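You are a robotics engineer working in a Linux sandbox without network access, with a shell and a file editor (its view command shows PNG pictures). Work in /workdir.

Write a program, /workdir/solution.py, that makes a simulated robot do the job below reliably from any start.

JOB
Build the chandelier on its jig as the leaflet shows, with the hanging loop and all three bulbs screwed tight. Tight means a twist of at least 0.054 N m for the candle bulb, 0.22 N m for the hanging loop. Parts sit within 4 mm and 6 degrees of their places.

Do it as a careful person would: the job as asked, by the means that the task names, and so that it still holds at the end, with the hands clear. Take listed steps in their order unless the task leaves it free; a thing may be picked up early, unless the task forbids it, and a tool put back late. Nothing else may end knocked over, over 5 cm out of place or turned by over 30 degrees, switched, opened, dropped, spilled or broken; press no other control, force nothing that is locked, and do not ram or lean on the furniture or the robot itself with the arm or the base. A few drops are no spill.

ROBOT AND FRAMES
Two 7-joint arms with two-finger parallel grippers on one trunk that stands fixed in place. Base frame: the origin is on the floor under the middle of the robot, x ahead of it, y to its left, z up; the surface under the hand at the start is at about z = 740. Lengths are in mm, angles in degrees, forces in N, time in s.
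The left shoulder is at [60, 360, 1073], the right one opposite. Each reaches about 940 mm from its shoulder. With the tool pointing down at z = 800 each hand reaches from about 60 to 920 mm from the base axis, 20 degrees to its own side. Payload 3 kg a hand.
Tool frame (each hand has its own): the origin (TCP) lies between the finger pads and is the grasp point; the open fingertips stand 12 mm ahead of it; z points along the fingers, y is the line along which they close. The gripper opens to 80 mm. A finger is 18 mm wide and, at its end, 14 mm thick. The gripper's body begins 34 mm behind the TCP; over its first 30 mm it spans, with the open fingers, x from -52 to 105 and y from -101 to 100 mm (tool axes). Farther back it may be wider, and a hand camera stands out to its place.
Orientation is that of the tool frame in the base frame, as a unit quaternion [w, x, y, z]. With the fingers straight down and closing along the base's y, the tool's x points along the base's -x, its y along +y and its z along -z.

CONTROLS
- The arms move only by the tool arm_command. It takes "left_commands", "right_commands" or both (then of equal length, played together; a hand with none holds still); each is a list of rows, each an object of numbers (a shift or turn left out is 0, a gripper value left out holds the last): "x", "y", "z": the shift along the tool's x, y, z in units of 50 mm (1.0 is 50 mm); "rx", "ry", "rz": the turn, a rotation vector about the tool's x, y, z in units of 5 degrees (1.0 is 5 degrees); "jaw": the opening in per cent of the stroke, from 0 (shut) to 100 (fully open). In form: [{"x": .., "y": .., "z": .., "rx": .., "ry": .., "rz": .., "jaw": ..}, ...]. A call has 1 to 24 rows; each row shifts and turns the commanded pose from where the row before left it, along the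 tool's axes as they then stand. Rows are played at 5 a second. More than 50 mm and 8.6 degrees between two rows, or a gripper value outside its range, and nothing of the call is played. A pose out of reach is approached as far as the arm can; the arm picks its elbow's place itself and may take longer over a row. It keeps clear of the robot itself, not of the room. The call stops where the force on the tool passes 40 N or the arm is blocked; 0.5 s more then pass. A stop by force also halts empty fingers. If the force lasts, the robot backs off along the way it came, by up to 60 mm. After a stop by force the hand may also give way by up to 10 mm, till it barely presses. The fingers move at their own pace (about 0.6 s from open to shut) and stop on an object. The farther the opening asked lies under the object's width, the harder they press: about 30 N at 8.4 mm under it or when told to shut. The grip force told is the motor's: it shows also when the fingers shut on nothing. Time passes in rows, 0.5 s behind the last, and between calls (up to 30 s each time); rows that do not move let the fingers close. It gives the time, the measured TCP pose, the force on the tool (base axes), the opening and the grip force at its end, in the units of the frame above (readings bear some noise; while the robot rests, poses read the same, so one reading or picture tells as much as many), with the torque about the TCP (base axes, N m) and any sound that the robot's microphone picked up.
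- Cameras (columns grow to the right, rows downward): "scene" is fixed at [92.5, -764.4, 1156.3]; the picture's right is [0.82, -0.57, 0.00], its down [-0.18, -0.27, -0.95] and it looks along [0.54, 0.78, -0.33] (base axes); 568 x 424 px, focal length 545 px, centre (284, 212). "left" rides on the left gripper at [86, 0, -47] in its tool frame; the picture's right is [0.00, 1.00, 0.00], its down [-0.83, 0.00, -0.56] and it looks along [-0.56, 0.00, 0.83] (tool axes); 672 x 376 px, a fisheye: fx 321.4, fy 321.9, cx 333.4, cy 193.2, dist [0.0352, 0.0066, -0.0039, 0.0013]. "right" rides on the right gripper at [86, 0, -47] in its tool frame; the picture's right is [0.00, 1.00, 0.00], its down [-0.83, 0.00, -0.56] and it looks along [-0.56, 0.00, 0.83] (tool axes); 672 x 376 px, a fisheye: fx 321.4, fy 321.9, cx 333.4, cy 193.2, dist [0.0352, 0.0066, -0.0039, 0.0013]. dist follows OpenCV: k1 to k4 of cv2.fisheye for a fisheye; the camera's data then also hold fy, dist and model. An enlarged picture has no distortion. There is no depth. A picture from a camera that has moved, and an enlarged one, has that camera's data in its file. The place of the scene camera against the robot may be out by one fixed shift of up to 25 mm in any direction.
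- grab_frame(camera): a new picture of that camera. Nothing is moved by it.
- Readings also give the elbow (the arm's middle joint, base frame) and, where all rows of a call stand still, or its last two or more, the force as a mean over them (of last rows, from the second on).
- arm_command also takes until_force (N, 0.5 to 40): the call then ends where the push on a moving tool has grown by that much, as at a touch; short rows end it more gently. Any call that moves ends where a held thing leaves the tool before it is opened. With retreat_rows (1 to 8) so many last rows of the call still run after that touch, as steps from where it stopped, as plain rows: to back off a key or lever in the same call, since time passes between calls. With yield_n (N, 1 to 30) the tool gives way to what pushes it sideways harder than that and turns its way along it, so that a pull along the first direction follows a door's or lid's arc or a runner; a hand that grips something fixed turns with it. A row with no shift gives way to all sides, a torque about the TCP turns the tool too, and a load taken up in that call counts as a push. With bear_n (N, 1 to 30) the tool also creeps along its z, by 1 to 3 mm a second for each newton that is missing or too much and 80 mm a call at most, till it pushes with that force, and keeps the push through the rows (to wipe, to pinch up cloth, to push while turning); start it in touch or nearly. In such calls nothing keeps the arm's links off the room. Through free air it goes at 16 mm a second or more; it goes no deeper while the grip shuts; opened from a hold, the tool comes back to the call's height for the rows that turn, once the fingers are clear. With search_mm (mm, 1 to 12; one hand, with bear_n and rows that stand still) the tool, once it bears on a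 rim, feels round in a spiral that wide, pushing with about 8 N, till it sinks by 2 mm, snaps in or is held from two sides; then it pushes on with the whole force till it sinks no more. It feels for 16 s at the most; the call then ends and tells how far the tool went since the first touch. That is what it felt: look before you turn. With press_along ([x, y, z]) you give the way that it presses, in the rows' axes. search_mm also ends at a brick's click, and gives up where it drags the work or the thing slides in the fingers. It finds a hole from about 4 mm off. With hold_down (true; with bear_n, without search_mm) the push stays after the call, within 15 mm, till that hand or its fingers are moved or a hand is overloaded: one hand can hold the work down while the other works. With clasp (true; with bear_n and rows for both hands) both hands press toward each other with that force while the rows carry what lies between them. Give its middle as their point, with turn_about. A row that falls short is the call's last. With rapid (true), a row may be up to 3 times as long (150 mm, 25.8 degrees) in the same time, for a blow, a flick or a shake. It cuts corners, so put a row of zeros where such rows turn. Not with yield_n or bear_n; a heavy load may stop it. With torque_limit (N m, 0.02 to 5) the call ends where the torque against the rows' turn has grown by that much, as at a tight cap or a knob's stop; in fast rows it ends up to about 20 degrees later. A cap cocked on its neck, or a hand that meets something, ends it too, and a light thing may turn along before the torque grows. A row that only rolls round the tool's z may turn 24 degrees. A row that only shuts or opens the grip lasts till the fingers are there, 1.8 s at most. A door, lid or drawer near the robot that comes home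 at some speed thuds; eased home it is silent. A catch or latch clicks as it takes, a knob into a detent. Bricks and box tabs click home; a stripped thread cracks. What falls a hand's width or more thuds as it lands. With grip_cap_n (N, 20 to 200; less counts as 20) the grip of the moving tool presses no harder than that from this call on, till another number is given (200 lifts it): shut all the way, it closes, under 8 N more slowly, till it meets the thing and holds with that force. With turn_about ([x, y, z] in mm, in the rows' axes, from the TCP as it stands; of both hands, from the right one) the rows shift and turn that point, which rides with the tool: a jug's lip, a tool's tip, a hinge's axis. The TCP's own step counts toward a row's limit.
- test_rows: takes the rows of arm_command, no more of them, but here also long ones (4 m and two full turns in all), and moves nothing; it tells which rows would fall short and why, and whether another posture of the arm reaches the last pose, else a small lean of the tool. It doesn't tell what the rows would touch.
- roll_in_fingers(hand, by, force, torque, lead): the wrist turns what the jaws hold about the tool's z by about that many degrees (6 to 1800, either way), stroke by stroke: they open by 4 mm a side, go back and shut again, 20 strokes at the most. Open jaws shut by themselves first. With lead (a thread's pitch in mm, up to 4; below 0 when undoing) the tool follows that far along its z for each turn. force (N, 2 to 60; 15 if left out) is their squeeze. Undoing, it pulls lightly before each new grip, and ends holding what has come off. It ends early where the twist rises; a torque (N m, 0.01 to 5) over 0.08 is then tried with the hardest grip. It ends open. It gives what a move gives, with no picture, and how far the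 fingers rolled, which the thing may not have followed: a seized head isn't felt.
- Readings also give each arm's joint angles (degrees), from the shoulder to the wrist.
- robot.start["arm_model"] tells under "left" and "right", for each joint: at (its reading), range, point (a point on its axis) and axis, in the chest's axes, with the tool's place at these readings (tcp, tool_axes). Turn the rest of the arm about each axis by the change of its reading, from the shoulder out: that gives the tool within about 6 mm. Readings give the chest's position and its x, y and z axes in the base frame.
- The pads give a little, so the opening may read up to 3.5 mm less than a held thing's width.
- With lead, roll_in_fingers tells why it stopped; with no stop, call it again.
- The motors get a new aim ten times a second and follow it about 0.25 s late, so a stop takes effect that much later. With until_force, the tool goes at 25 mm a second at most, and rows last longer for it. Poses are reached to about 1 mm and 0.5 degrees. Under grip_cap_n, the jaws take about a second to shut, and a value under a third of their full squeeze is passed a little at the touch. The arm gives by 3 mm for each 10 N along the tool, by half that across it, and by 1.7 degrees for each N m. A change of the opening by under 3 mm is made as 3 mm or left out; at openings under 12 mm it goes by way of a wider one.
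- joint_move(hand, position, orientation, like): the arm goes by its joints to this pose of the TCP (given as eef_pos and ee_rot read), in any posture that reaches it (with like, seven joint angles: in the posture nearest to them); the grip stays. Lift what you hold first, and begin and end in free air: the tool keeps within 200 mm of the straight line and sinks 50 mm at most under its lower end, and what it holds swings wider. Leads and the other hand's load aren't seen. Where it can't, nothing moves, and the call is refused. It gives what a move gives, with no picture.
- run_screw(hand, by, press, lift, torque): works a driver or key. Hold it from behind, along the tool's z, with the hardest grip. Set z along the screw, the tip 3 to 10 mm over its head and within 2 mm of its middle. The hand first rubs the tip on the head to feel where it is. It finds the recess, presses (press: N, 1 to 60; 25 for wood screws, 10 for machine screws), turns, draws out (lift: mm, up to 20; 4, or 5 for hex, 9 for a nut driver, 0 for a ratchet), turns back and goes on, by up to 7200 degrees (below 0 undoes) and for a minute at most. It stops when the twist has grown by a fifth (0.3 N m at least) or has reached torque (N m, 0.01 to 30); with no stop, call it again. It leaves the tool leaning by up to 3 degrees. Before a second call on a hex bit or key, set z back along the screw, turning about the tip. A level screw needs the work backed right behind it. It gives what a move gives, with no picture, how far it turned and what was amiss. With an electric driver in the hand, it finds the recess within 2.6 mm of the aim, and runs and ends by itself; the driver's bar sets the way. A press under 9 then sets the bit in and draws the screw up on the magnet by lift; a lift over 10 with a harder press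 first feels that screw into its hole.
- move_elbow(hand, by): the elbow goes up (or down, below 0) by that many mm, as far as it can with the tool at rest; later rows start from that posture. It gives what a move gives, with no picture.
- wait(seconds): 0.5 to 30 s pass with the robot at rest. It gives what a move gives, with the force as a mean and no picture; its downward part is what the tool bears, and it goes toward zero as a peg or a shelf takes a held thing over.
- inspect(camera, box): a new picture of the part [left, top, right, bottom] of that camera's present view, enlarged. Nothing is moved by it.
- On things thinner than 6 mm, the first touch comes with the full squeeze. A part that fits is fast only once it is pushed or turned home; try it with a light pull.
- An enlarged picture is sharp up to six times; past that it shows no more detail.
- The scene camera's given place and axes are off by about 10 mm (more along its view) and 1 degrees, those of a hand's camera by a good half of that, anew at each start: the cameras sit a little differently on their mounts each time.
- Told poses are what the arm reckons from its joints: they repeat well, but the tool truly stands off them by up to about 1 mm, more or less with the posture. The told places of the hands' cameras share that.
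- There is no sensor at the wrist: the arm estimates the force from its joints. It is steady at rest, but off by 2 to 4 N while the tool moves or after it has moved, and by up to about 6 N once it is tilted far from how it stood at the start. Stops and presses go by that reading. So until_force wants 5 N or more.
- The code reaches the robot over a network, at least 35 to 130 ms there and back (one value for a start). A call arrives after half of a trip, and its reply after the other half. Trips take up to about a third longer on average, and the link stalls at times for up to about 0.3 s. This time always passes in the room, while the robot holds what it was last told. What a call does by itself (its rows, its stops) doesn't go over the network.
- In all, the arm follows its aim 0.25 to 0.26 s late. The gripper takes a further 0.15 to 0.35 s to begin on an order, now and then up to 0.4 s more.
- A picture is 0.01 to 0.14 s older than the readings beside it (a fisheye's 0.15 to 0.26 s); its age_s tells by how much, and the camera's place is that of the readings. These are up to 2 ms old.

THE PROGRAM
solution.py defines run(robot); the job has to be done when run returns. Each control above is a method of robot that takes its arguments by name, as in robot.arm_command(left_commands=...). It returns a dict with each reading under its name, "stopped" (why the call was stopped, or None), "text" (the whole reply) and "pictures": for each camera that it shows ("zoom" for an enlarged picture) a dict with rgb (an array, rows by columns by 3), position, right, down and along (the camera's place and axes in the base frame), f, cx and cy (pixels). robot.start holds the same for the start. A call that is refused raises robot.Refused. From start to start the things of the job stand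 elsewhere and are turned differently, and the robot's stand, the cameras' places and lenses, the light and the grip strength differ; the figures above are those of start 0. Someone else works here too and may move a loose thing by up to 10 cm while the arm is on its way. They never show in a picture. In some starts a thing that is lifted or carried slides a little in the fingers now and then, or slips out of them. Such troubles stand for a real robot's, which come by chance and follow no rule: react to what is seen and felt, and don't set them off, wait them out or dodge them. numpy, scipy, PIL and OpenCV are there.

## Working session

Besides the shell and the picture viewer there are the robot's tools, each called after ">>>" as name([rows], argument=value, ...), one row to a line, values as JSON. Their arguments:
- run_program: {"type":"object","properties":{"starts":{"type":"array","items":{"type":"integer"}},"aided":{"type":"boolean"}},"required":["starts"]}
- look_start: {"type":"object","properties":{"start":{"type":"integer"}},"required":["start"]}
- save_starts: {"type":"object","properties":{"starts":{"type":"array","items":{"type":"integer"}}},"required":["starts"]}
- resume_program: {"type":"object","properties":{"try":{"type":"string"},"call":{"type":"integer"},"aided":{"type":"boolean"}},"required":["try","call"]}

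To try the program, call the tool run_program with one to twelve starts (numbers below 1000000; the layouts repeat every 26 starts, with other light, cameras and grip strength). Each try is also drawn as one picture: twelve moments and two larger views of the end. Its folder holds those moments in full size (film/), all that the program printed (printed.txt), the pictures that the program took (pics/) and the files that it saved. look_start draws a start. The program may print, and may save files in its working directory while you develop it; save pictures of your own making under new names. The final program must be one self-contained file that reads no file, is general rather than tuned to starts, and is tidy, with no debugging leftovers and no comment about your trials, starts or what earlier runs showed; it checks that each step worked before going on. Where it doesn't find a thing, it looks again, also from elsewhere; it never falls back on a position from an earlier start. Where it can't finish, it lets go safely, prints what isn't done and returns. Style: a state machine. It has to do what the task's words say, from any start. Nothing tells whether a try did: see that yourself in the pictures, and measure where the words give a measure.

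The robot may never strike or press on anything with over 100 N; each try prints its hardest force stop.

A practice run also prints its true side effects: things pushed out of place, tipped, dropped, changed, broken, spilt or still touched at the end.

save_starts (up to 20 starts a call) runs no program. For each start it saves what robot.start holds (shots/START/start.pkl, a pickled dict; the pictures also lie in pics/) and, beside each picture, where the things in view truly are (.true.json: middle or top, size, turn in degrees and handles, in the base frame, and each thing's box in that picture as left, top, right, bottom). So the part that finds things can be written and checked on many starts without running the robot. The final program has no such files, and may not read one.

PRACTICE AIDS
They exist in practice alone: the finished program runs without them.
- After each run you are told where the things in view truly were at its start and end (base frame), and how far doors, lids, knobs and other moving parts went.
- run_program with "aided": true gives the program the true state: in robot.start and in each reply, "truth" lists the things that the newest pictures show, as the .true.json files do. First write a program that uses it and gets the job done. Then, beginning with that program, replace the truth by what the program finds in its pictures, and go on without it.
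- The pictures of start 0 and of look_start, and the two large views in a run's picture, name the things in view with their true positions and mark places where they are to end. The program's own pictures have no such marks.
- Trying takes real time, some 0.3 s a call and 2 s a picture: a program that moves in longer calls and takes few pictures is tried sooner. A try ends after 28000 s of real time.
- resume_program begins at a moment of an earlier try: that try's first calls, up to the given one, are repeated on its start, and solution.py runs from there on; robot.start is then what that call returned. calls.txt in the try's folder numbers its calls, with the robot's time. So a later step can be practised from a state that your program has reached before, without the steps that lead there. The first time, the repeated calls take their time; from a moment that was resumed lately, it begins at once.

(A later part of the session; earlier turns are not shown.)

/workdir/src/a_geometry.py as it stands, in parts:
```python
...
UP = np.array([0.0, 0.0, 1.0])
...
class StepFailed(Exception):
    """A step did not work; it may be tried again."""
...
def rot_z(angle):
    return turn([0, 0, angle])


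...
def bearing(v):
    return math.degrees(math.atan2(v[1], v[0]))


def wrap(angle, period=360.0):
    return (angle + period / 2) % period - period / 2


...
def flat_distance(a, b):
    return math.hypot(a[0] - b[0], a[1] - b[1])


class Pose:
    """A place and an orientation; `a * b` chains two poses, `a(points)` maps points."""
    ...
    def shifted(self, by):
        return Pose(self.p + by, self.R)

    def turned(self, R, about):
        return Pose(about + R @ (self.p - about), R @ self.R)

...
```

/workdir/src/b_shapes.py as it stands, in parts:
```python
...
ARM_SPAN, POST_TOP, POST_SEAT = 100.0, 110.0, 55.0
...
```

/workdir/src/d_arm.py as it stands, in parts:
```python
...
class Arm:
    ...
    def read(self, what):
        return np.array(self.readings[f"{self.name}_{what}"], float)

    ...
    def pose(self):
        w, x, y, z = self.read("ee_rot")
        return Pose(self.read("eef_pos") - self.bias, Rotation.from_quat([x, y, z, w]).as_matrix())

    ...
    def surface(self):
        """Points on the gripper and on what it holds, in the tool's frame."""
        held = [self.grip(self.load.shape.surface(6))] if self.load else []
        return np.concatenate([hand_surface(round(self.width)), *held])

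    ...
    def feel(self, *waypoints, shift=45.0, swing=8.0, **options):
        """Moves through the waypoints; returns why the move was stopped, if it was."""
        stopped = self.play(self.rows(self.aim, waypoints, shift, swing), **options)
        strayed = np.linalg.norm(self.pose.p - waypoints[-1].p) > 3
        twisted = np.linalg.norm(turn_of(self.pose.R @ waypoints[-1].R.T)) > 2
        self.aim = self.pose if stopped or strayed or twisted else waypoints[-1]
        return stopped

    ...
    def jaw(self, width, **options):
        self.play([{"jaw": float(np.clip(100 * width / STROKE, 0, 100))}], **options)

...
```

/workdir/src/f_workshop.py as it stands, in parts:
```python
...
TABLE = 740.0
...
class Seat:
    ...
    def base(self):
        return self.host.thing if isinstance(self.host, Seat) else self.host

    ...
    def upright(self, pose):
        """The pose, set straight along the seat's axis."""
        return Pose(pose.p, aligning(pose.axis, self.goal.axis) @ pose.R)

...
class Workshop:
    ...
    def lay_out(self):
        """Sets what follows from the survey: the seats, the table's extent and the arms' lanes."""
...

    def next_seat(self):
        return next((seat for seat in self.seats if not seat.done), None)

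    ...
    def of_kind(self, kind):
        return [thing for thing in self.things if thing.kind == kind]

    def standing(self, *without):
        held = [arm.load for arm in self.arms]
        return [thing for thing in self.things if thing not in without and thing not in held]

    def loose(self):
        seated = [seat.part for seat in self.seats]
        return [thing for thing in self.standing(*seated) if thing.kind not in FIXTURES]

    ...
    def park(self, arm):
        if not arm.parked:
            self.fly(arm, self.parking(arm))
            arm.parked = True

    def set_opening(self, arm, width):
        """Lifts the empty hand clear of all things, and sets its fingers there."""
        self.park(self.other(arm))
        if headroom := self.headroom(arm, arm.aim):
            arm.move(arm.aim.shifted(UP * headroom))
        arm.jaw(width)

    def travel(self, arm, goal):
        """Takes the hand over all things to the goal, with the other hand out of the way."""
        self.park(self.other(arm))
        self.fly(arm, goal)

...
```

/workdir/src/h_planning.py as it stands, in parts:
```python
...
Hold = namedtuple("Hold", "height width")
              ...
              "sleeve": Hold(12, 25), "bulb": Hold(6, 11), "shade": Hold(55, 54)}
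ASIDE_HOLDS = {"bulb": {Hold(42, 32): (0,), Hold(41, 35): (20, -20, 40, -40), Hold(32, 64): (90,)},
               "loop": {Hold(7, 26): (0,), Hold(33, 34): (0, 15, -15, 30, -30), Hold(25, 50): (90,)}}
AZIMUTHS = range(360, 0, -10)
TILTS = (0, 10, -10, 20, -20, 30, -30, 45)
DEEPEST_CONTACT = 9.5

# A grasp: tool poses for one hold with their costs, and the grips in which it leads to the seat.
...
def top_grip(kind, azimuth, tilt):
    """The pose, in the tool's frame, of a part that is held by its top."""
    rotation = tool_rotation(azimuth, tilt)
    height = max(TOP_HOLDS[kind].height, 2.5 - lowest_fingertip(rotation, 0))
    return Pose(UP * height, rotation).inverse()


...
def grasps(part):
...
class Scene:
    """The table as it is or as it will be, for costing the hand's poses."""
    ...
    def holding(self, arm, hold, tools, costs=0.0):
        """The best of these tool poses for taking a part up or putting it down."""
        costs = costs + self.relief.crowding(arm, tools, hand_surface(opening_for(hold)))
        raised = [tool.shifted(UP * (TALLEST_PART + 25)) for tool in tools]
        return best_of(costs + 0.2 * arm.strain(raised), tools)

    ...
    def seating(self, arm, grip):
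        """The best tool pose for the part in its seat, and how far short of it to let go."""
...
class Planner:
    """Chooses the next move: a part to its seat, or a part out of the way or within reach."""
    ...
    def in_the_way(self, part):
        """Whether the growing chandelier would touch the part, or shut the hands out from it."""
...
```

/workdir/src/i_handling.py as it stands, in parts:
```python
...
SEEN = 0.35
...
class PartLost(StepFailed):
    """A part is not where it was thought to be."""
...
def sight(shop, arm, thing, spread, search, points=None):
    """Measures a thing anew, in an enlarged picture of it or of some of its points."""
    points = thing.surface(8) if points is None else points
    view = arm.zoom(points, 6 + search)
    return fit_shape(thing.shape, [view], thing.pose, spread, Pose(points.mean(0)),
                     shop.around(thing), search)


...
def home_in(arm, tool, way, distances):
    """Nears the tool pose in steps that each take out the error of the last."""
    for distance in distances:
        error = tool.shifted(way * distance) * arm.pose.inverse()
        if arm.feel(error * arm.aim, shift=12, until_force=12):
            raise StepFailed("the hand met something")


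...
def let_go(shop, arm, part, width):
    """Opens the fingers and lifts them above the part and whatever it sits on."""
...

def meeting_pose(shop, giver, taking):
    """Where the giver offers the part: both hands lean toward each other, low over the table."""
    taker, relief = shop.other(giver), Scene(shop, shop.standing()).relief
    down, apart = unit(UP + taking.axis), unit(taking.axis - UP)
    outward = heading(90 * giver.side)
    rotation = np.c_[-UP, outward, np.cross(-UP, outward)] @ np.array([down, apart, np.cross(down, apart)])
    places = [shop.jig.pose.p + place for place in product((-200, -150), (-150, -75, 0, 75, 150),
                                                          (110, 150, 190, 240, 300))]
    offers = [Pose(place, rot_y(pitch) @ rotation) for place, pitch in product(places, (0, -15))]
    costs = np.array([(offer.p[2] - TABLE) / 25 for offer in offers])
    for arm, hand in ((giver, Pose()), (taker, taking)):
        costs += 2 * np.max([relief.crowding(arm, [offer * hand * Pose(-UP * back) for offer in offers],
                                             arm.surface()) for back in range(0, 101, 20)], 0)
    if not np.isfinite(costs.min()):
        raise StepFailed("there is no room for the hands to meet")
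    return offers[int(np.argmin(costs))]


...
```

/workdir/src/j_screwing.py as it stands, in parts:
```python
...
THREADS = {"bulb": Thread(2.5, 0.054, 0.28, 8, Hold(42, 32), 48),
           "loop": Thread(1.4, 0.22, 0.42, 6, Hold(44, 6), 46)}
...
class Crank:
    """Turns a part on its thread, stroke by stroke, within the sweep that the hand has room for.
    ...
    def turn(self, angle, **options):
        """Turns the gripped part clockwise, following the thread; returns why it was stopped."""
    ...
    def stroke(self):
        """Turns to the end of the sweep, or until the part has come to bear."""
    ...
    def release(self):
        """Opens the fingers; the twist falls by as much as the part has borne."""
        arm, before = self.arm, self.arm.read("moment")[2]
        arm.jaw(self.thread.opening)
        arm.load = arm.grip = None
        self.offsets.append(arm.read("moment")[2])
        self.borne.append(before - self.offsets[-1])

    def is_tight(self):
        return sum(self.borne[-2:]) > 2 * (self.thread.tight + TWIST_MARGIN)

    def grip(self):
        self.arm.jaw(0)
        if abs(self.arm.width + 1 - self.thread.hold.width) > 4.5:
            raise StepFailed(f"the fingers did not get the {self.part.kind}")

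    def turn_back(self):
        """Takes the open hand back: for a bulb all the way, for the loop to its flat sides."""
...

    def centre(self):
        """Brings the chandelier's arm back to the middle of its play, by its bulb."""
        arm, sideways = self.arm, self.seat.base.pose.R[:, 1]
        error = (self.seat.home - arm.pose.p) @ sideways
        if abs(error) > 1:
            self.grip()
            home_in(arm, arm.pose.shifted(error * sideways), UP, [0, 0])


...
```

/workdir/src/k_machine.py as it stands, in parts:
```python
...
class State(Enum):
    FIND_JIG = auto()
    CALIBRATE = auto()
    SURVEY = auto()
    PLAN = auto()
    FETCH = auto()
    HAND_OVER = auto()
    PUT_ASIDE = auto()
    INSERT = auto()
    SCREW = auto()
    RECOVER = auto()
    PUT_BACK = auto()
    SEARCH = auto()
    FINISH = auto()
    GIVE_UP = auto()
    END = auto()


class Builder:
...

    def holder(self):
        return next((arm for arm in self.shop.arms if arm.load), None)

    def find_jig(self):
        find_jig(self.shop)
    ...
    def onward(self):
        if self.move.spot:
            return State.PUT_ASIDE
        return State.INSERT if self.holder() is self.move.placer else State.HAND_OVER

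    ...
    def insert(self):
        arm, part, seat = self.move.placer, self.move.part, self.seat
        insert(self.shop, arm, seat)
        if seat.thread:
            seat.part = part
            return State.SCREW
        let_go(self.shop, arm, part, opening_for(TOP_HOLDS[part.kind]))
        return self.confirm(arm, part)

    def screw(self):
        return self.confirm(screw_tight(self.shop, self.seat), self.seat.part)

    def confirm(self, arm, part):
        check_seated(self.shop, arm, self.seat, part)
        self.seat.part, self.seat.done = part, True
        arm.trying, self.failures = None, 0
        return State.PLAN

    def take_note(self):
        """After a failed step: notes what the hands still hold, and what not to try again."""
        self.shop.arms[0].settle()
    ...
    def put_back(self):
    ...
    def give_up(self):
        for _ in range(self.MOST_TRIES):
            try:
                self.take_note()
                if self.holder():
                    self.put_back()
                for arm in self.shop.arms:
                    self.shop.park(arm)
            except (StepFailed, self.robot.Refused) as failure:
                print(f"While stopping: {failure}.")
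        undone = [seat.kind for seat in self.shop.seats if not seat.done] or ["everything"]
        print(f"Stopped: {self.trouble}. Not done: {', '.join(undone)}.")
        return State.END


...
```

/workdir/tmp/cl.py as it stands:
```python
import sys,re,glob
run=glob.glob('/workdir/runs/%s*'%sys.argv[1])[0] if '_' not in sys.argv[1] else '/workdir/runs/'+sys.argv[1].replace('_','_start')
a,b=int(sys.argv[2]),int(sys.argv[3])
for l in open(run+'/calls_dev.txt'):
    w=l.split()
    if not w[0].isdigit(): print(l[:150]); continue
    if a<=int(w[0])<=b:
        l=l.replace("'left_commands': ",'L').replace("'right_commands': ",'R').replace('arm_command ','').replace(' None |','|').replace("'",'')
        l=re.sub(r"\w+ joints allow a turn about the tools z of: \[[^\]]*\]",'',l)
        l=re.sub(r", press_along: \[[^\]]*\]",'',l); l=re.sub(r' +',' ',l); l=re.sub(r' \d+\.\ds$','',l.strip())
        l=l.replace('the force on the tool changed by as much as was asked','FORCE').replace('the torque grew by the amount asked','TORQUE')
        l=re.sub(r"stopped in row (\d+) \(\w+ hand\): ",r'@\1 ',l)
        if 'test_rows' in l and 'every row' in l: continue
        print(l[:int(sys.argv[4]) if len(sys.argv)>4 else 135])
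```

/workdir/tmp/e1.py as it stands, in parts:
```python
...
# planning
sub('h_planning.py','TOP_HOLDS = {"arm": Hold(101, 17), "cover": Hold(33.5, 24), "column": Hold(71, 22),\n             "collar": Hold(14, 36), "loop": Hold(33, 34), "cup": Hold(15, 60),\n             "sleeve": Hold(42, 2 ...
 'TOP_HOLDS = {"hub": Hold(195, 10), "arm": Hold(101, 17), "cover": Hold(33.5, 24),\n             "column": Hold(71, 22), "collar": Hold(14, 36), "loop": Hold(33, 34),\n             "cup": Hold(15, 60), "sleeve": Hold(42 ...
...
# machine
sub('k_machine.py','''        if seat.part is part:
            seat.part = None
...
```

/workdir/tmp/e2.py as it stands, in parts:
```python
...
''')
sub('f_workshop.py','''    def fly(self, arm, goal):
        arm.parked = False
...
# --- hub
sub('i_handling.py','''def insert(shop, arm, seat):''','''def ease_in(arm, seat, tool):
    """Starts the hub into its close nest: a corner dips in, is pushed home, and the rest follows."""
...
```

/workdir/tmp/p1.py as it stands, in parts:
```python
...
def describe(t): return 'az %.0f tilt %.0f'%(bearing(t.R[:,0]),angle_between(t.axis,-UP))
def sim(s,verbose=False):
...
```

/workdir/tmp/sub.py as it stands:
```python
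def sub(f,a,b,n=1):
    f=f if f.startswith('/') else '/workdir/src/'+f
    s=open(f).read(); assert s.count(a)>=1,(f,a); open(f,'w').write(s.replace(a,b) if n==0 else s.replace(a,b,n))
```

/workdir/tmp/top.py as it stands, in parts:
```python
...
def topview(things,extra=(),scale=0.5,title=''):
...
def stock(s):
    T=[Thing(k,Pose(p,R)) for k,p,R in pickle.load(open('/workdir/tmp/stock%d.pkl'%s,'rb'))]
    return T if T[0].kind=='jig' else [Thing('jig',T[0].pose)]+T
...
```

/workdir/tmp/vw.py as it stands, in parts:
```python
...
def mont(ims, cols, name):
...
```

```bash
cd /workdir/tmp; grep "PROBE\|fit" ../runs/035_start2/dev.txt | cut -c1-150 | head -50; python3 cl.py 035_2 280 330 150
```

```text
   fit hub [247] at [ 398.9 -208.   709.6] d [ 0.1  0.  -0.1] r [-0.   0.  -0.1] score 0.73
   fit hub [253] at [ 398.6 -206.   744.2] d [0.2 0.9 0. ] r [0.2 0.2 0.2] score 0.78
   fit hub [253] at [ 398.3 -205.9  744.2] d [-0.   1.1 -0. ] r [0.3 0.5 0.2] score 0.79
   fit hub [258] at [559.7 -49.6 773.3] d [-0.1  0.2 -0.1] r [ 0.   0.1 -0.3] score 0.77
   fit hub [258] at [559.5 -49.6 773.2] d [-0.3  0.2 -0.2] r [ 0.   0.2 -0.3] score 0.76
   fit jig [259] at [559.9 -49.4 739.3] d [-0.4  0.4 -0.7] r [ 0.4 -0.4  0. ] score 0.72
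PROBE 0 0 0 0 IN call 266 [557.8 -50.9 935.5]
   fit hub [271] at [559.5 -49.2 772.6] d [0.1 0.3 0.1] r [ 0.  -0.1  0. ] score 0.76
   fit hub [271] at [559.6 -49.2 772.7] d [0.2 0.3 0.2] r [ 0.  -0.1  0. ] score 0.76
   fit jig [272] at [559.8 -49.5 739.1] d [-0.1 -0.1 -0.1] r [0.1 0.  0. ] score 0.74
PROBE 1 0 0 0 IN call 279 [557.4 -51.8 936. ]
   fit hub [284] at [560.7 -50.9 772.3] d [ 1.  -0.4 -0.4] r [ 0.  -0.2  0.2] score 0.77
   fit hub [284] at [560.5 -51.  772.1] d [ 0.8 -0.4 -0.5] r [ 0.  -0.1  0.2] score 0.77
   fit jig [285] at [559.7 -49.3 739.1] d [-0.1  0.1 -0.1] r [-0.7  0.2  0.1] score 0.74
PROBE 2 1.5 0 0 IN call 292 [560.3 -48.7 935.7]
   fit hub [297] at [557.9 -49.1 771.9] d [-1.   0.2 -0.4] r [-0.1  0.3  0.1] score 0.76
   fit hub [297] at [557.5 -49.1 771.6] d [-1.4  0.2 -0.7] r [-0.1  0.7  0.1] score 0.77
   fit jig [298] at [560.  -49.3 738.9] d [ 0.3  0.  -0.2] r [ 0.5  0.2 -0.1] score 0.71
PROBE 3 -1.5 0 0 the hub does not go on call 311 [557.2 -48.3 946.7]
   fit hub [316] at [559.  -49.8 772.3] d [-1.7  0.3 -0.1] r [ 0.1  0.5 -0.2] score 0.79
   fit hub [316] at [559.  -49.8 772.3] d [-1.7  0.3 -0.1] r [ 0.1  0.4 -0.2] score 0.78
   fit jig [317] at [559.9 -49.3 739. ] d [-0.1 -0.   0. ] r [ 0.3 -0.2 -0. ] score 0.72
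PROBE 4 0 1.5 0 IN call 324 [558.5 -50.5 936.1]
   fit hub [329] at [560.6 -50.7 772.4] d [ 0.7 -0.6 -0.2] r [-0.1 -0.2  0.3] score 0.75
   fit hub [329] at [560.5 -50.7 772.3] d [ 0.6 -0.6 -0.3] r [-0.1 -0.2  0.3] score 0.75
   fit jig [330] at [559.8 -49.5 739. ] d [-0.1 -0.2  0.1] r [ 0.1 -0.1 -0. ] score 0.74
PROBE 5 0 -1.5 0 IN call 337 [558.2 -53.  936.8]
   fit hub [342] at [558.4 -49.  772.9] d [-0.6  0.2 -0.1] r [ 0.1  0.2 -0. ] score 0.76
   fit hub [342] at [558.3 -49.  772.8] d [-0.7  0.2 -0.2] r [ 0.1  0.3 -0.1] score 0.77
   fit jig [343] at [559.7 -49.4 739. ] d [-0.   0.1  0. ] r [-0. -0.  0.] score 0.73
PROBE 6 0 0 1 IN call 350 [558.4 -51.1 936.5]
   fit hub [356] at [559.5 -48.2 772.9] d [-0.9  0.  -0.5] r [-0.   0.3 -0.7] score 0.76
   fit hub [356] at [559.4 -48.3 772.7] d [-1.   0.  -0.6] r [-0.   0.4 -0.7] score 0.76
   fit jig [357] at [559.6 -49.7 738.9] d [-0.1 -0.2 -0.1] r [0. 0. 0.] score 0.72
PROBE 7 0 0 -1 IN call 364 [557.3 -52.3 937.1]
   fit hub [370] at [560.4 -50.  772.1] d [ 1.1 -0.5  0.1] r [-0.  -0.3  0.6] score 0.78
   fit hub [370] at [560.4 -50.  772.1] d [ 1.  -0.5  0.1] r [-0.  -0.3  0.6] score 0.78
   fit jig [371] at [560.  -49.7 739. ] d [ 0.4 -0.   0.1] r [-0.1  0.   0. ] score 0.73
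PROBE 8 0 0 0 IN call 378 [558.7 -51.4 937. ]
280 415.4 {L6} p [556.2 -52.7 971.3] F [-0.4 0.2 -7.8] M [-0.02, -0.12, 0.04] w 9.9 24.2 None q [39, 22, 2, 103, -2, 54, -140] e [212, 236, 1334] |
282 417.2 {L5} p [ 556.5 -53.1 1039.6] F [ 0.4 0.1 -6.1] M [-0.14, 0.03, 0.02] w 9.9 24.2 None q [38, 18, 2, 99, -2, 62, -140] e [197, 249, 1348] |
283 418.9 {L6} p [556.5 -52.4 968. ] F [ 0.2 -0.1 -7. ] M [0.01, -0.07, 0.11] w 9.9 23.6 None q [37, 22, 3, 104, -2, 54, -139] e [214, 237, 1333] |
284 inspect {camera: left, box: [244, 58, 421, 376]}
285 inspect {camera: left, box: [228, 20, 434, 185]}
286 420.7 {L1} p [556.7 -49.9 967.8] F [ 0.5 -0.1 -7.4] M [-0.09, -0.09, 0.06] w 9.9 23.9 None q [37, 22, 3, 104, -2, 53, -139] e [214, 238, 1334] |
287 422.2 {L4} p [558.6 -67.2 957.5] F [ 0. 1.7 -5.7] M [-0.26, -0.13, -0.03] w 9.9 24.4 None q [40, 27, 2, 96, -7, 60, -135] e [225, 217, 1316] |
288 423.0 {L1, until_force: 12} p [558.4 -67.7 955.2] F [-0.6 1.1 -6.8] M [-0.28, -0.17, 0.07] w 9.9 24.5 None q [40, 28, 2, 96, -7, 61, -135] e [226,
289 423.8 {L1, until_force: 12} p [557.9 -66.2 952.1] F [-0.4 1.3 -6.6] M [-0.2, -0.12, -0.01] w 9.9 24.1 None q [40, 28, 2, 97, -7, 60, -134] e [226,
290 424.6 {L1, until_force: 12} p [558.3 -66.8 947.7] F [ 0.2 0.5 -6.6] M [-0.2, 0.07, -0.05] w 9.9 23.8 None q [40, 28, 2, 97, -7, 59, -135] e [227, 
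291 429.8 {L23, until_force: 10} p [558.8 -48.6 940.4] F [-0.1 -1.2 -7.2] M [0.12, 0.07, -0.03] w 9.9 24.1 None q [38, 24, 2, 105, -1, 50, -141] e [22
292 431.4 {L4, until_force: 5} p [559.1 -48.8 936. ] F [-1.1 -1.3 -6.3] M [0.2, -0.09, -0.01] w 9.9 24.1 @4 FORCE; the commanded pose now lies on the 
293 433.2 {L6} p [557.9 -48.9 969.9] F [ 0.3 0.7 -7.5] M [0.0, 0.1, 0.01] w 9.9 24.2 None q [37, 22, 2, 104, -1, 53, -141] e [213, 240, 1335] |
295 435.0 {L5} p [ 555.6 -48.9 1039.2] F [-0.2 0.8 -6.9] M [-0.15, -0.12, 0.13] w 9.9 24.1 None q [37, 18, 3, 100, -1, 62, -140] e [196, 252, 1349] |
296 436.8 {L6} p [555.9 -49.6 968.1] F [-0.5 -0.1 -6.4] M [0.02, -0.13, 0.13] w 9.9 24.3 None q [36, 22, 4, 104, -2, 53, -140] e [214, 240, 1335] |
297 inspect {camera: left, box: [244, 57, 421, 376]}
298 inspect {camera: left, box: [229, 18, 436, 184]}
299 438.6 {L1} p [556.2 -50.7 968.2] F [-0.3 0. -6.1] M [0.0, -0.04, 0.17] w 9.9 24.4 None q [36, 22, 4, 104, -2, 53, -140] e [214, 240, 1334] |
300 440.1 {L4} p [554.6 -33.4 957.6] F [-1.2 -1. -7. ] M [0.09, -0.29, -0.04] w 9.9 23.6 None q [33, 19, 5, 111, 4, 45, -146] e [210, 255, 1344] |
301 441.0 {L1, until_force: 12} p [556.1 -33.5 955.3] F [-1.4 -0.3 -6.5] M [0.05, -0.11, 0.14] w 9.9 24.2 None q [32, 20, 5, 111, 5, 45, -146] e [211,
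302 442.0 {L1, until_force: 12} p [555.7 -33. 953.1] F [-0.7 -0.2 -6.2] M [-0.01, -0.17, 0.05] w 9.9 23.9 None q [32, 20, 6, 111, 5, 44, -146] e [212,
303 442.8 {L1, until_force: 12} p [555.9 -33.4 949. ] F [-1.3 -0.9 -6.1] M [0.08, -0.22, 0.0] w 9.9 24.4 None q [32, 20, 6, 111, 4, 44, -146] e [214, 
304 447.7 {L23, until_force: 10} p [555.3 -48.6 947.2] F [-0.1 -0.8 -5.3] M [0.05, -0.03, 0.13] w 9.9 23.7 @21 FORCE; the commanded pose now lies on t
305 448.9 {L6, until_force: 5} p [555.5 -48.6 947.1] F [-0.2 -0.8 -5.8] M [0.15, -0.01, 0.06] w 9.9 24.5 @3 FORCE; the commanded pose now lies on the 
306 450.0 {L6, until_force: 5} p [555.6 -48.6 947.1] F [-1. -0.7 -5.4] M [0.16, -0.12, 0.02] w 9.9 23.7 @3 FORCE; the commanded pose now lies on the r
307 451.2 {L6, until_force: 5} p [556.1 -48.4 947.1] F [-0.8 -1.3 -5.4] M [0.25, -0.16, 0.01] w 9.9 23.7 @3 FORCE; the commanded pose now lies on the 
308 452.3 {L6, until_force: 5} p [556.5 -48.5 947. ] F [-1.2 -1.2 -5.7] M [0.37, -0.18, 0.06] w 9.9 24.4 @3 FORCE; the commanded pose now lies on the 
309 453.5 {L6, until_force: 5} p [555.8 -48.2 947. ] F [-1.8 -0.7 -5.8] M [0.09, -0.26, 0.09] w 9.9 24.0 @3 FORCE; the commanded pose now lies on the 
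310 454.6 {L6, until_force: 5} p [556. -48.4 947. ] F [-1.4 -0.5 -5.7] M [0.05, -0.21, 0.01] w 9.9 24.4 @3 FORCE; the commanded pose now lies on the r
311 455.8 {L6, until_force: 5} p [556. -48.4 947. ] F [-2.2 -1. -5.2] M [0.2, -0.25, 0.01] w 9.9 24.0 @3 FORCE; the commanded pose now lies on the row
312 457.6 {L6} p [555.9 -48. 981.6] F [-1.8 -0.9 -6.7] M [0.05, -0.34, 0.03] w 9.9 23.8 None q [37, 21, 3, 104, -1, 54, -140] e [208, 243, 1339] |
314 459.4 {L5} p [ 556.6 -50.4 1039.6] F [ 0.2 0.1 -6.4] M [-0.02, 0.04, -0.01] w 9.9 23.8 None q [37, 18, 3, 100, -2, 62, -140] e [197, 252, 1349] |
315 461.1 {L6} p [557.5 -51. 968.5] F [-0.8 0.2 -7. ] M [-0.08, -0.17, 0.06] w 9.9 23.7 None q [36, 22, 4, 104, -2, 53, -139] e [215, 240, 1334] |
316 inspect {camera: left, box: [244, 58, 421, 376]}
317 inspect {camera: left, box: [229, 21, 434, 186]}
318 462.9 {L1} p [556.1 -51.6 968.4] F [-0.9 -0.4 -6.5] M [0.06, -0.18, 0.08] w 9.9 23.5 None q [36, 22, 4, 104, -3, 53, -139] e [214, 240, 1334] |
319 464.4 {L4} p [556.4 -67.7 957.3] F [-0.7 1.2 -6.6] M [-0.05, -0.14, 0.07] w 9.9 24.0 None q [40, 27, 3, 97, -8, 60, -133] e [224, 218, 1317] |
320 465.2 {L1, until_force: 12} p [556.7 -68.8 955.9] F [-0.8 0.4 -7. ] M [-0.17, -0.23, 0.14] w 9.9 24.1 None q [40, 28, 3, 96, -9, 61, -134] e [226,
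321 466.0 {L1, until_force: 12} p [556.8 -67.5 952.6] F [-0.2 0.2 -7.2] M [-0.1, -0.21, 0.01] w 9.9 24.3 None q [40, 28, 2, 97, -9, 60, -133] e [225, 
322 466.8 {L1, until_force: 12} p [557.2 -68.9 947.5] F [-0.1 -0.2 -7.3] M [-0.15, -0.08, 0.01] w 9.9 24.3 None q [40, 28, 3, 97, -9, 59, -133] e [227
323 472.0 {L23, until_force: 10} p [557.2 -50.6 941.4] F [ 0.7 0. -7.4] M [0.0, -0.04, 0.11] w 9.9 23.9 None q [38, 24, 2, 105, -2, 50, -139] e [221, 
324 473.6 {L4, until_force: 5} p [557.3 -50.6 936.4] F [ 0.7 0. -6.7] M [-0.06, 0.03, 0.15] w 9.9 23.5 @4 FORCE; the commanded pose now lies on the ro
325 475.4 {L6} p [556.3 -50.9 970.8] F [-0.9 0. -6.4] M [0.09, -0.13, 0.02] w 9.9 23.7 None q [37, 22, 3, 104, -3, 53, -139] e [212, 239, 1335] |
327 477.2 {L5} p [ 556.2 -52.1 1040.2] F [-0.4 0.5 -7.3] M [-0.07, -0.05, 0.05] w 9.9 24.2 None q [36, 18, 4, 100, -3, 61, -139] e [196, 252, 1349] |
328 479.0 {L6} p [555.7 -52.1 968.8] F [-1.5 -0.5 -6.6] M [0.01, -0.16, -0.04] w 9.9 23.9 None q [36, 22, 4, 104, -4, 53, -138] e [213, 241, 1335] |
329 inspect {camera: left, box: [244, 60, 420, 376]}
330 inspect {camera: left, box: [230, 22, 434, 187]}
```

```bash
cd /workdir/tmp; cat > e3.py <<'E'
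from sub import sub
s=open('/workdir/src/j_screwing.py').read()
i=s.index('''
    def centre(self):''')
s=s[:i]+'''

def hover_over(shop, seat):
    """Brings an open hand over a part that stands on its thread; returns that arm."""
    scene = Scene(shop, shop.standing(), seat)
    choice, arm = min(((scene.seating(arm, top_grip(seat.kind, 0, tilt)), arm)
                       for arm, tilt in product(shop.arms, (0, 10))), key=lambda pair: pair[0].cost)
    if not np.isfinite(choice.cost):
        raise StepFailed(f"no hand can get at the {seat.kind}")
    arm.trying = choice.tool
    shop.set_opening(arm, THREADS[seat.kind].opening)
    shop.travel(arm, choice.tool.shifted(UP * 55))
    return arm


def sight_on_thread(shop, arm, seat, play):
    """Measures a part that stands on its thread; tells whether it was seen."""
    fit = sight(shop, arm, seat.part, [2, 2, play, 1, 1, 10 if seat.kind == "loop" else 0], 8)
    if fit.score > SEEN:
        seat.part.pose = seat.upright(fit.pose)
    return fit.score > SEEN


def reach_round(arm, seat):
    tool = Pose(seat.part.pose(UP * THREADS[seat.kind].hold.height), arm.aim.R)
    if arm.feel(tool, shift=5, until_force=10):
        raise StepFailed(f"the fingers met something on the way to the {seat.kind}")


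def screw_tight(shop, seat):
    """Screws the part down on its seat until it is tight; returns the arm that did it."""
    thread, arm = THREADS[seat.kind], shop.holder()
    if arm is None:
        arm = hover_over(shop, seat)
        if not sight_on_thread(shop, arm, seat, 4):
            raise PartLost(seat.part)
        reach_round(arm, seat)
    try:
        crank = Crank(shop, arm, seat)
        if arm.load:
            arm.feel(arm.aim.shifted(-UP))
            crank.turn(min(crank.sweep, 120), torque_limit=0.6)
            crank.release()
        while not crank.is_tight():
            if crank.turned > 360 * (seat.thread / thread.pitch + 2):
                raise StepFailed(f"the {seat.kind} does not come tight")
            crank.turn_back()
            crank.grip()
            crank.stroke()
            crank.release()
        return arm
    finally:
        let_go(shop, arm, seat.part, thread.opening)


def true_up(shop, seat):
    """Screwing swings a chandelier arm within its play; this takes it back by its bulb."""
    arm, peg = hover_over(shop, seat), seat.base.pose((-ARM_SPAN, 0, 0))
    for extra in (0.4, 0.8, 1.2):
        if not sight_on_thread(shop, arm, seat, 0.5):
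            break
        error = wrap(bearing(seat.home - peg) - bearing(seat.part.pose.p - peg))
        if abs(error) < 0.8:
            break
        reach_round(arm, seat)
        try:
            arm.jaw(0)
            home_in(arm, arm.pose.turned(rot_z(error + np.sign(error) * extra), peg), UP, [0, 0])
        finally:
            let_go(shop, arm, seat.part, THREADS[seat.kind].opening)
    arm.trying = None
'''
open('/workdir/src/j_screwing.py','w').write(s)
sub('f_workshop.py','''    def next_seat(self):''','''    def holder(self):
        return next((arm for arm in self.arms if arm.load), None)

    def next_seat(self):''')
sub('k_machine.py','''    def holder(self):
        return next((arm for arm in self.shop.arms if arm.load), None)

''','')
sub('k_machine.py','self.holder()','self.shop.holder()',0)
sub('k_machine.py','''    SCREW = auto()
''','''    SCREW = auto()
    TRUE_UP = auto()
''')
sub('k_machine.py','''        return self.confirm(screw_tight(self.shop, self.seat), self.seat.part)

''','''        self.confirm(screw_tight(self.shop, self.seat), self.seat.part)
        return State.TRUE_UP if self.shop.next_seat().kind == "shade" else State.PLAN

    def true_up(self):
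        for seat in self.shop.seats:
            if seat.kind == "bulb":
                true_up(self.shop, seat)
        return State.PLAN

''')
sub('k_machine.py','''        return self.confirm(arm, part)
''','''        self.confirm(arm, part)
        return State.PLAN
''')
sub('k_machine.py','''        arm.trying, self.failures = None, 0
        return State.PLAN
''','''        arm.trying, self.failures = None, 0
''')
sub('k_machine.py','''        for _ in range(self.MOST_TRIES):
            try:
                self.take_note()
                if self.shop.holder():
                    self.put_back()
                for arm in self.shop.arms:
                    self.shop.park(arm)
''','''        for free_hand in (self.put_back, self.put_back, lambda: set_down_here(self.shop)):
            try:
                self.take_note()
                if self.shop.holder():
                    free_hand()
                for arm in self.shop.arms:
                    self.shop.park(arm)
                break
''')
sub('i_handling.py','''def meeting_pose(''','''def set_down_here(shop):
    """Lowers the held part until it rests on whatever is under it, and lets go."""
    arm = shop.holder()
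    part, gap = arm.load, arm.pose(arm.surface())[:, 2].min() - TABLE
    arm.feel(arm.aim.shifted(-UP * gap), shift=5, until_force=6)
    part.pose = arm.pose * arm.grip
    let_go(shop, arm, part, arm.width + 18)


def meeting_pose(''')
E
python3 e3.py; cd ..; python3 build.py dev.py full.py; cd tmp; cat > q4.py <<'E'
from top import *
T=stock(10)
for t in T:
    if t.kind in('jig','loop','leaflet') or flat_distance(t.pose.p,[x for x in T if x.kind=='loop'][0].pose.p)<200: print(t.kind,t.pose.p,t.pose.axis,bearing(t.pose.R[:,0]))
mont([topview(T,scale=0.8)],1,'a.png')
E
python3 q4.py; (timeout 3000 python3 p1.py 0 1 2 3 4 5 6 7 8 9 > o1.txt 2>&1 &) ; (timeout 3000 python3 p1.py 11 12 13 14 15 16 17 20 21 22 > o2.txt 2>&1 &)
```

```text
2519 lines
jig [710.   99.8 740. ] [ 0. -0.  1.] -0.1
hub [710.   99.8 740. ] [ 0. -0.  1.] -0.1
leaflet [906.39 472.05 740.13] [0. 0. 1.] 4.3461022045164865
column [812.32  -4.52 739.86] [-0.  0.  1.] 7.616679044394424e-11
loop [802.89  58.68 755.22] [-0.52  0.82 -0.24] -59.649816969975035
bulb [937.73 171.14 759.87] [-0.95 -0.28 -0.1 ] 16.03609133726256
sleeve [736.2  230.58 740.07] [ 0. -0.  1.] 5.848527744057838e-10
shade [ 811.97 -109.8   739.9 ] [-0.  0.  1.] 4.355050905952622e-12
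shade [899.81  82.35 739.89] [-0.  0.  1.] -7.958408328306233e-11
```

View /workdir/tmp/a.png

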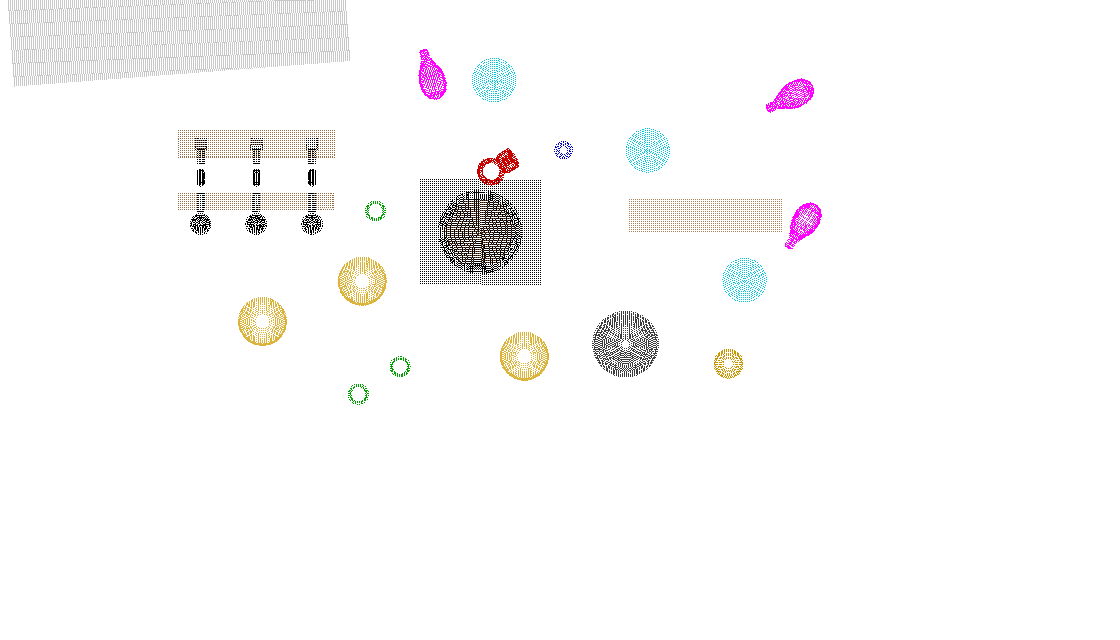

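```bash
cd /workdir/tmp; python3 - <<'E'
from sub import sub
sub('h_planning.py','''ASIDE_HOLDS = {"bulb": {Hold(42, 32): (0,), Hold(41, 35): (20, -20, 40, -40), Hold(32, 64): (90,)},
               "loop": {Hold(7, 26): (0,), Hold(33, 34): (0, 15, -15, 30, -30), Hold(25, 50): (90,)}}
''','''ASIDE_HOLDS = {
    "bulb": {Hold(42, 32): (0,), Hold(41, 35): (20, -20, 40, -40), Hold(32, 64): (90,)},
    "loop": {Hold(7, 26): (0,), Hold(33, 34): (0, 15, -15, 30, -30),
             Hold(24, 51): (60, -60, 75, -75, 90)},
}
''')
E
sleep 240; timeout 300 python3 p1.py 10; cat o1.txt o2.txt
```

```text
   cup [648.49 247.21 739.79] left az 170 tilt 0 -> left [532.17 440.17 740.  ] cost 16.6 1.0s
   arm [719.94 309.98 748.03] left az 150 tilt 10 -> left az -30 tilt 10 cost 12.0 2.2s
   arm [719.94 379.71 748.02] left az 90 tilt 0 -> left az 30 tilt 0 cost 2.2 1.1s
   arm [719.8  449.23 747.96] left az 90 tilt 0 -> left az 150 tilt 0 cost 3.2 1.1s
   cover [569.82 -81.89 739.66] left az 40 tilt 45 -> left az 80 tilt 45 cost 13.9 1.1s
   column [812.32  -4.52 739.86] right az -120 tilt 20 -> right az 180 tilt 20 cost 9.1 1.2s
   collar [ 545.29 -210.61  739.91] right az 140 tilt 10 -> right az 30 tilt 10 cost 4.3 1.2s
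10 FAIL no hand can bring a loop to its place [(array([802.89,  58.68, 755.22]), 122.1721569436084)] [710.   99.8 949.3] (cupL0:16) armL10:11 armL:2 armL:3 covL45:13 colR20:9 colR10:4
0 OK 7s worst 1 (loopR0:12) (shadeR0:10) armL:2 armL:3 armL:2 covR45:12 colL10:4 colR:2 looR:3 cupL10:4 cupL:4 cupL20:10 sleL:2 sleL:2 sleL20:4 bulR:4 bulR:6 bulR12:9 shaL:1 shaR:1 shaR20:11
1 OK 8s worst 3 (bulbL0:17) (bulbR15:24) armL:3 armL:2 armL:2 covR45:14 colL:4 colR:2 looR:4 cupL10:4 cupL:3 cupR:4 sleL:2 sleL:2 sleL10:3 bulL:5 bulR:7 bulR12:14 shaR:1 shaR:1 shaR:2
2 OK 14s worst 3 (hubL0:13) (bulbL12:40) hubL:1 armL:9 armL:2 armL:2 covL45:20 colR:3 colR:2 (shadeR0:11) (loopR19:25) looR:4 cupR10:5 cupL:3 cupL:4 sleR:1 sleL:2 sleR30:8 bulL:5 bulR:6 bulR:7 shaR:1 shaR:1 shaL:1
3 OK 8s worst 1 (coverR0:25) (sleeveL10:10) (bulbL27:31) armL:4 armL:2 armL:3 covR45:15 colR10:4 colR:2 looR:9 cupL10:6 cupR:3 cupL:4 sleL10:3 sleL:2 sleL10:3 bulR:7 bulL:7 (shadeR20:11) bulR:8 shaL10:3 shaR:1 shaL10:4
4 OK 22s worst 14 (loopR12:19) (sleeveL0:8) (sleeveR20:17) armL:2 armL:2 armL:2 covR45:13 colR10:4 colR:2 looR:3 cupL10:4 cupL:3 cupL20:5 sleL:2 sleR10:3 sleL20:6 bulR:5 bulR12:14 (bulbR12:15) bulR:6 shaL:2 shaR:1 shaR:2
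5 OK 9s worst 2 (coverR0:21) armL10:6 armL:2 armL:2 covR45:13 colL:3 colR10:8 looL:4 cupR30:11 cupL:3 cupL:4 sleR10:4 sleL10:3 sleL30:8 bulR:11 bulR:7 (shadeR0:5) (bulbR15:13) bulR:6 shaR10:4 shaR:1 shaR10:4
6 OK 13s worst 4 (loopR19:28) armL:3 armL:3 armL:2 covR45:13 colR10:2 colR20:5 looR:5 cupL10:5 cupL:4 cupL20:10 sleL:2 sleR:2 sleL:2 (shadeR0:7) bulR12:10 bulR12:11 (bulbR15:17) bulR:7 shaR10:2 shaR:1 shaL:1
7 OK 10s worst 3 (cupR20:15) (columnR0:11) armL:3 armL:2 armL:2 covL45:13 colR:3 colR10:4 (loopR12:24) looR:4 cupR10:4 cupL:4 cupR:4 sleL:2 sleR10:4 sleR20:4 bulR:4 bulR:6 bulR12:8 shaR:1 shaR:1 shaR30:6
8 OK 13s worst 5 (cupL0:7) (cupL20:22) (bulbL0:26) armL:2 armL:2 armL:2 covR45:13 colL:3 colR:1 looR:4 cupL10:4 cupL:3 cupL:3 sleL:2 sleL10:3 sleL20:9 bulL:12 (shadeR0:8) bulR:6 (bulbR0:13) bulR:7 shaL:1 shaR:1 shaR10:3
9 OK 13s worst 2 (shadeR0:11) (cupL10:22) (sleeveR0:15) (loopL15:37) (bulbL12:25) (bulbR0:22) armL:2 armL:2 armL:2 covR45:14 colL:3 colR10:3 looR:5 cupL10:4 cupL:3 cupL20:6 sleL:2 sleR:4 sleL30:8 bulR:6 bulL:6 (shadeL30:12) bulR24:19 shaL:1 shaR:2 shaR:1
11 OK 8s worst 1 (cupR10:15) (sleeveR0:11) armL:3 armR:2 armL:2 covR45:13 colL10:4 colR:1 (sleeveR0:11) looR12:11 cupR10:4 cupR:3 cupL:4 sleL:2 sleR:2 sleR10:7 bulR:4 bulL12:9 bulR12:9 shaR:1 shaR:1 shaR10:3
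12 OK 8s worst 2 (bulbR0:21) (sleeveR0:9) armL:3 armL:2 armL:2 covL45:13 colR:3 colR:2 (loopL0:16) looL:4 cupR10:4 cupL:4 cupL:5 sleR:1 sleL:2 sleL:1 bulR:4 bulR24:23 (shadeL30:14) bulR17:23 shaR:1 shaL10:3 shaR20:5
13 OK 33s worst 17 armL:2 armL:2 armL:2 covR45:12 colR10:4 colR:2 looR24:9 cupL10:4 cupL:4 cupL30:7 sleR:1 sleL:2 sleL:2 bulR:4 (bulbL30:27) bulR:6 (bulbR30:25) bulR:6 shaR:1 shaR:1 shaR:1
14 OK 8s worst 3 (cupL20:13) armL:3 armL:2 armL:2 covR45:12 colR10:4 colR:3 looR:6 cupR10:4 cupL:3 cupL:4 sleL:2 sleL:2 sleR:3 bulR:5 bulR:9 (bulbL15:13) bulR:7 shaR:1 shaR:1 shaR:2
15 OK 15s worst 6 (cupL20:18) (bulbR0:17) (shadeR0:15) (sleeveR20:16) armL30:8 armL:2 armL:2 covR45:13 colR10:4 colR:2 looL:4 cupR10:6 cupL:4 cupL:4 sleR10:4 sleL:2 sleL:3 (bulbL15:21) bulL:7 bulR:7 bulR:7 shaR10:3 shaR10:3 shaR30:8
16 FAIL no hand can bring a shade to its place [(array([896.66, -50.62, 739.95]), 70.25230584591428)] [598.22  56.85 821.  ] (shadeR10:13) (hubL0:11) (cupR10:20) (bulbR0:17) (sleeveL0:17) hubL:1 armL30:8 armL:2 armL:2 covR45:14 colR:3 colR:3 (loopR0:17) looR:4 cupR:7 cupL:3 cupR10:6 sleR10:3 sleL10:5 sleL30:7 (bulbR15:17) bulL12:8 bulR:8 bulR:7 shaR10:3 shaR10:3
17 OK 11s worst 4 (coverL10:23) (bulbR12:30) armL:2 armL:2 armL:2 covL45:13 colR:3 colR:2 looR:4 cupL10:4 cupR:3 cupL:3 sleL:3 sleL:2 sleL20:4 bulR:4 bulL:5 (bulbR0:11) bulL:6 shaR:1 shaR:2 shaR:2
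20 OK 9s worst 2 (bulbR15:13) (sleeveR0:10) armL:2 armL:2 armL:2 covR45:12 colR20:6 colR:2 looR:4 cupR10:4 cupL:3 cupL:5 sleR:1 sleL:2 sleR10:3 bulR:5 (shadeR0:9) bulR12:10 (bulbR0:10) bulL:6 shaR:1 shaL10:2 shaR10:3
21 OK 8s worst 1 (loopR12:9) armR10:3 armL:2 armL:2 covR45:13 colR:3 colR10:3 looR:3 cupR:5 cupL20:6 cupL:8 sleL:2 sleL10:4 sleR45:11 bulR:4 bulR24:13 (shadeR0:10) bulR:6 shaL:2 shaL10:3 shaR10:3
22 OK 9s worst 2 (cupR0:8) (bulbR0:15) (shadeR10:13) armL:2 armL:2 armL:2 (shadeR0:12) covR45:14 colL:3 colL:2 looL:4 cupL10:4 cupR:3 cupL:3 sleL:2 sleL10:4 sleR20:6 bulR:4 bulR:6 bulR24:25 shaR10:3 shaR:3 shaL10:3
```

```bash
cd /workdir/tmp; cat > q5.py <<'E'
from p1 import *
shop=sim(16); P=Planner(shop); seat=shop.next_seat(); part=[x for x in shop.loose() if x.kind==seat.kind][0]
sc=P.scene([part],seat)
for g in grasps(part):
    for arm in shop.arms:
        c=sc.holding(arm,*g[:3]); print(arm.name,describe(g.tools[0]),'pick %.1f'%c.cost,describe(c.tool),'seat %.1f'%sc.seating(arm,g.grips[0]).cost)
print(P.in_the_way(part), P.moves[part])
mont([topview(shop.things,scale=0.6)],1,'a.png')
E
python3 q5.py &
cat > q6.py <<'E'
from p1 import *
shop=Workshop(Fake); shop.things=stock(10); shop.jig=shop.things[0]; shop.lay_out(); P=Planner(shop)
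part=shop.of_kind('loop')[0]
for name,things in (('jig only',[shop.jig]),('nothing',[]),('jig+hub',shop.things[:2])):
  sc=Scene(shop,things)
  for g in grasps(part):
    for arm in shop.arms:
        c=sc.holding(arm,*g[:3]); print(name,arm.name,g.hold,'pick %.1f'%c.cost,describe(c.tool),c.tool.p)
E
python3 q6.py; wait
```

```text
jig only left Hold(height=7, width=26) pick inf az -58 tilt 0 [799.27  64.44 753.56]
jig only right Hold(height=7, width=26) pick inf az -58 tilt 0 [799.27  64.44 753.56]
jig only left Hold(height=7, width=26) pick 55.9 az 125 tilt 19 [800.92  65.47 762.73]
jig only right Hold(height=7, width=26) pick inf az -58 tilt 0 [799.27  64.44 753.56]
jig only left Hold(height=33, width=34) pick inf az -58 tilt 0 [785.82  85.81 753.5 ]
jig only right Hold(height=33, width=34) pick inf az -58 tilt 0 [785.82  85.81 753.5 ]
jig only left Hold(height=24, width=51) pick 57.1 az 2 tilt 15 [790.48  78.41 758.55]
jig only right Hold(height=24, width=51) pick inf az 2 tilt 0 [790.48  78.41 753.5 ]
nothing left Hold(height=7, width=26) pick inf az -58 tilt 0 [799.27  64.44 753.56]
nothing right Hold(height=7, width=26) pick inf az -58 tilt 0 [799.27  64.44 753.56]
nothing left Hold(height=7, width=26) pick 3.7 az 122 tilt 15 [799.27  64.44 755.55]
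nothing right Hold(height=7, width=26) pick inf az -58 tilt 0 [799.27  64.44 753.56]
nothing left Hold(height=33, width=34) pick 6.5 az 122 tilt 0 [785.82  85.81 753.5 ]
nothing right Hold(height=33, width=34) pick inf az -58 tilt 0 [785.82  85.81 753.5 ]
nothing left Hold(height=24, width=51) pick 10.9 az 17 tilt 0 [790.48  78.41 753.5 ]
nothing right Hold(height=24, width=51) pick 18.2 az 17 tilt 30 [790.48  78.41 756.64]
jig+hub left Hold(height=7, width=26) pick inf az -58 tilt 0 [799.27  64.44 753.56]
jig+hub right Hold(height=7, width=26) pick inf az -58 tilt 0 [799.27  64.44 753.56]
jig+hub left Hold(height=7, width=26) pick inf az -58 tilt 0 [799.27  64.44 753.56]
jig+hub right Hold(height=7, width=26) pick inf az -58 tilt 0 [799.27  64.44 753.56]
jig+hub left Hold(height=33, width=34) pick inf az -58 tilt 0 [785.82  85.81 753.5 ]
jig+hub right Hold(height=33, width=34) pick inf az -58 tilt 0 [785.82  85.81 753.5 ]
jig+hub left Hold(height=24, width=51) pick inf az 2 tilt 0 [790.48  78.41 753.5 ]
jig+hub right Hold(height=24, width=51) pick inf az 2 tilt 0 [790.48  78.41 753.5 ]
16 FAIL no hand can bring a shade to its place [(array([896.66, -50.62, 739.95]), 70.25230584591428)] [598.22  56.85 821.  ] (shadeR10:13) (hubL0:11) (cupR10:20) (bulbR0:17) (sleeveL0:17) hubL:1 armL30:8 armL:2 armL:2 covR45:14 colR:3 colR:3 (loopR0:17) looR:4 cupR:7 cupL:3 cupR10:6 sleR10:3 sleL10:5 sleL30:7 (bulbR15:17) bulL12:8 bulR:8 bulR:7 shaR10:3 shaR10:3
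left az 0 tilt 0 pick inf az 0 tilt 0 seat 0.8
right az 0 tilt 0 pick inf az 0 tilt 0 seat 0.8
left az 0 tilt 10 pick inf az 0 tilt 10 seat 0.8
right az 0 tilt 10 pick inf az 0 tilt 10 seat 0.9
left az 0 tilt 10 pick inf az 0 tilt 10 seat 0.9
right az 0 tilt 10 pick inf az 0 tilt 10 seat 0.9
left az 0 tilt 20 pick inf az 0 tilt 20 seat 0.9
right az 0 tilt 20 pick inf az 0 tilt 20 seat 1.0
left az 0 tilt 20 pick inf az 0 tilt 20 seat 1.0
right az 0 tilt 20 pick inf az 0 tilt 20 seat 1.0
left az 0 tilt 30 pick inf az 0 tilt 30 seat 1.0
right az 0 tilt 30 pick inf az 0 tilt 30 seat 1.0
left az 0 tilt 30 pick inf az 0 tilt 30 seat 1.0
right az 0 tilt 30 pick inf az 0 tilt 30 seat 1.6
left az 0 tilt 45 pick inf az 0 tilt 45 seat 1.1
right az 0 tilt 45 pick inf az 0 tilt 45 seat 1.1
True 0
```

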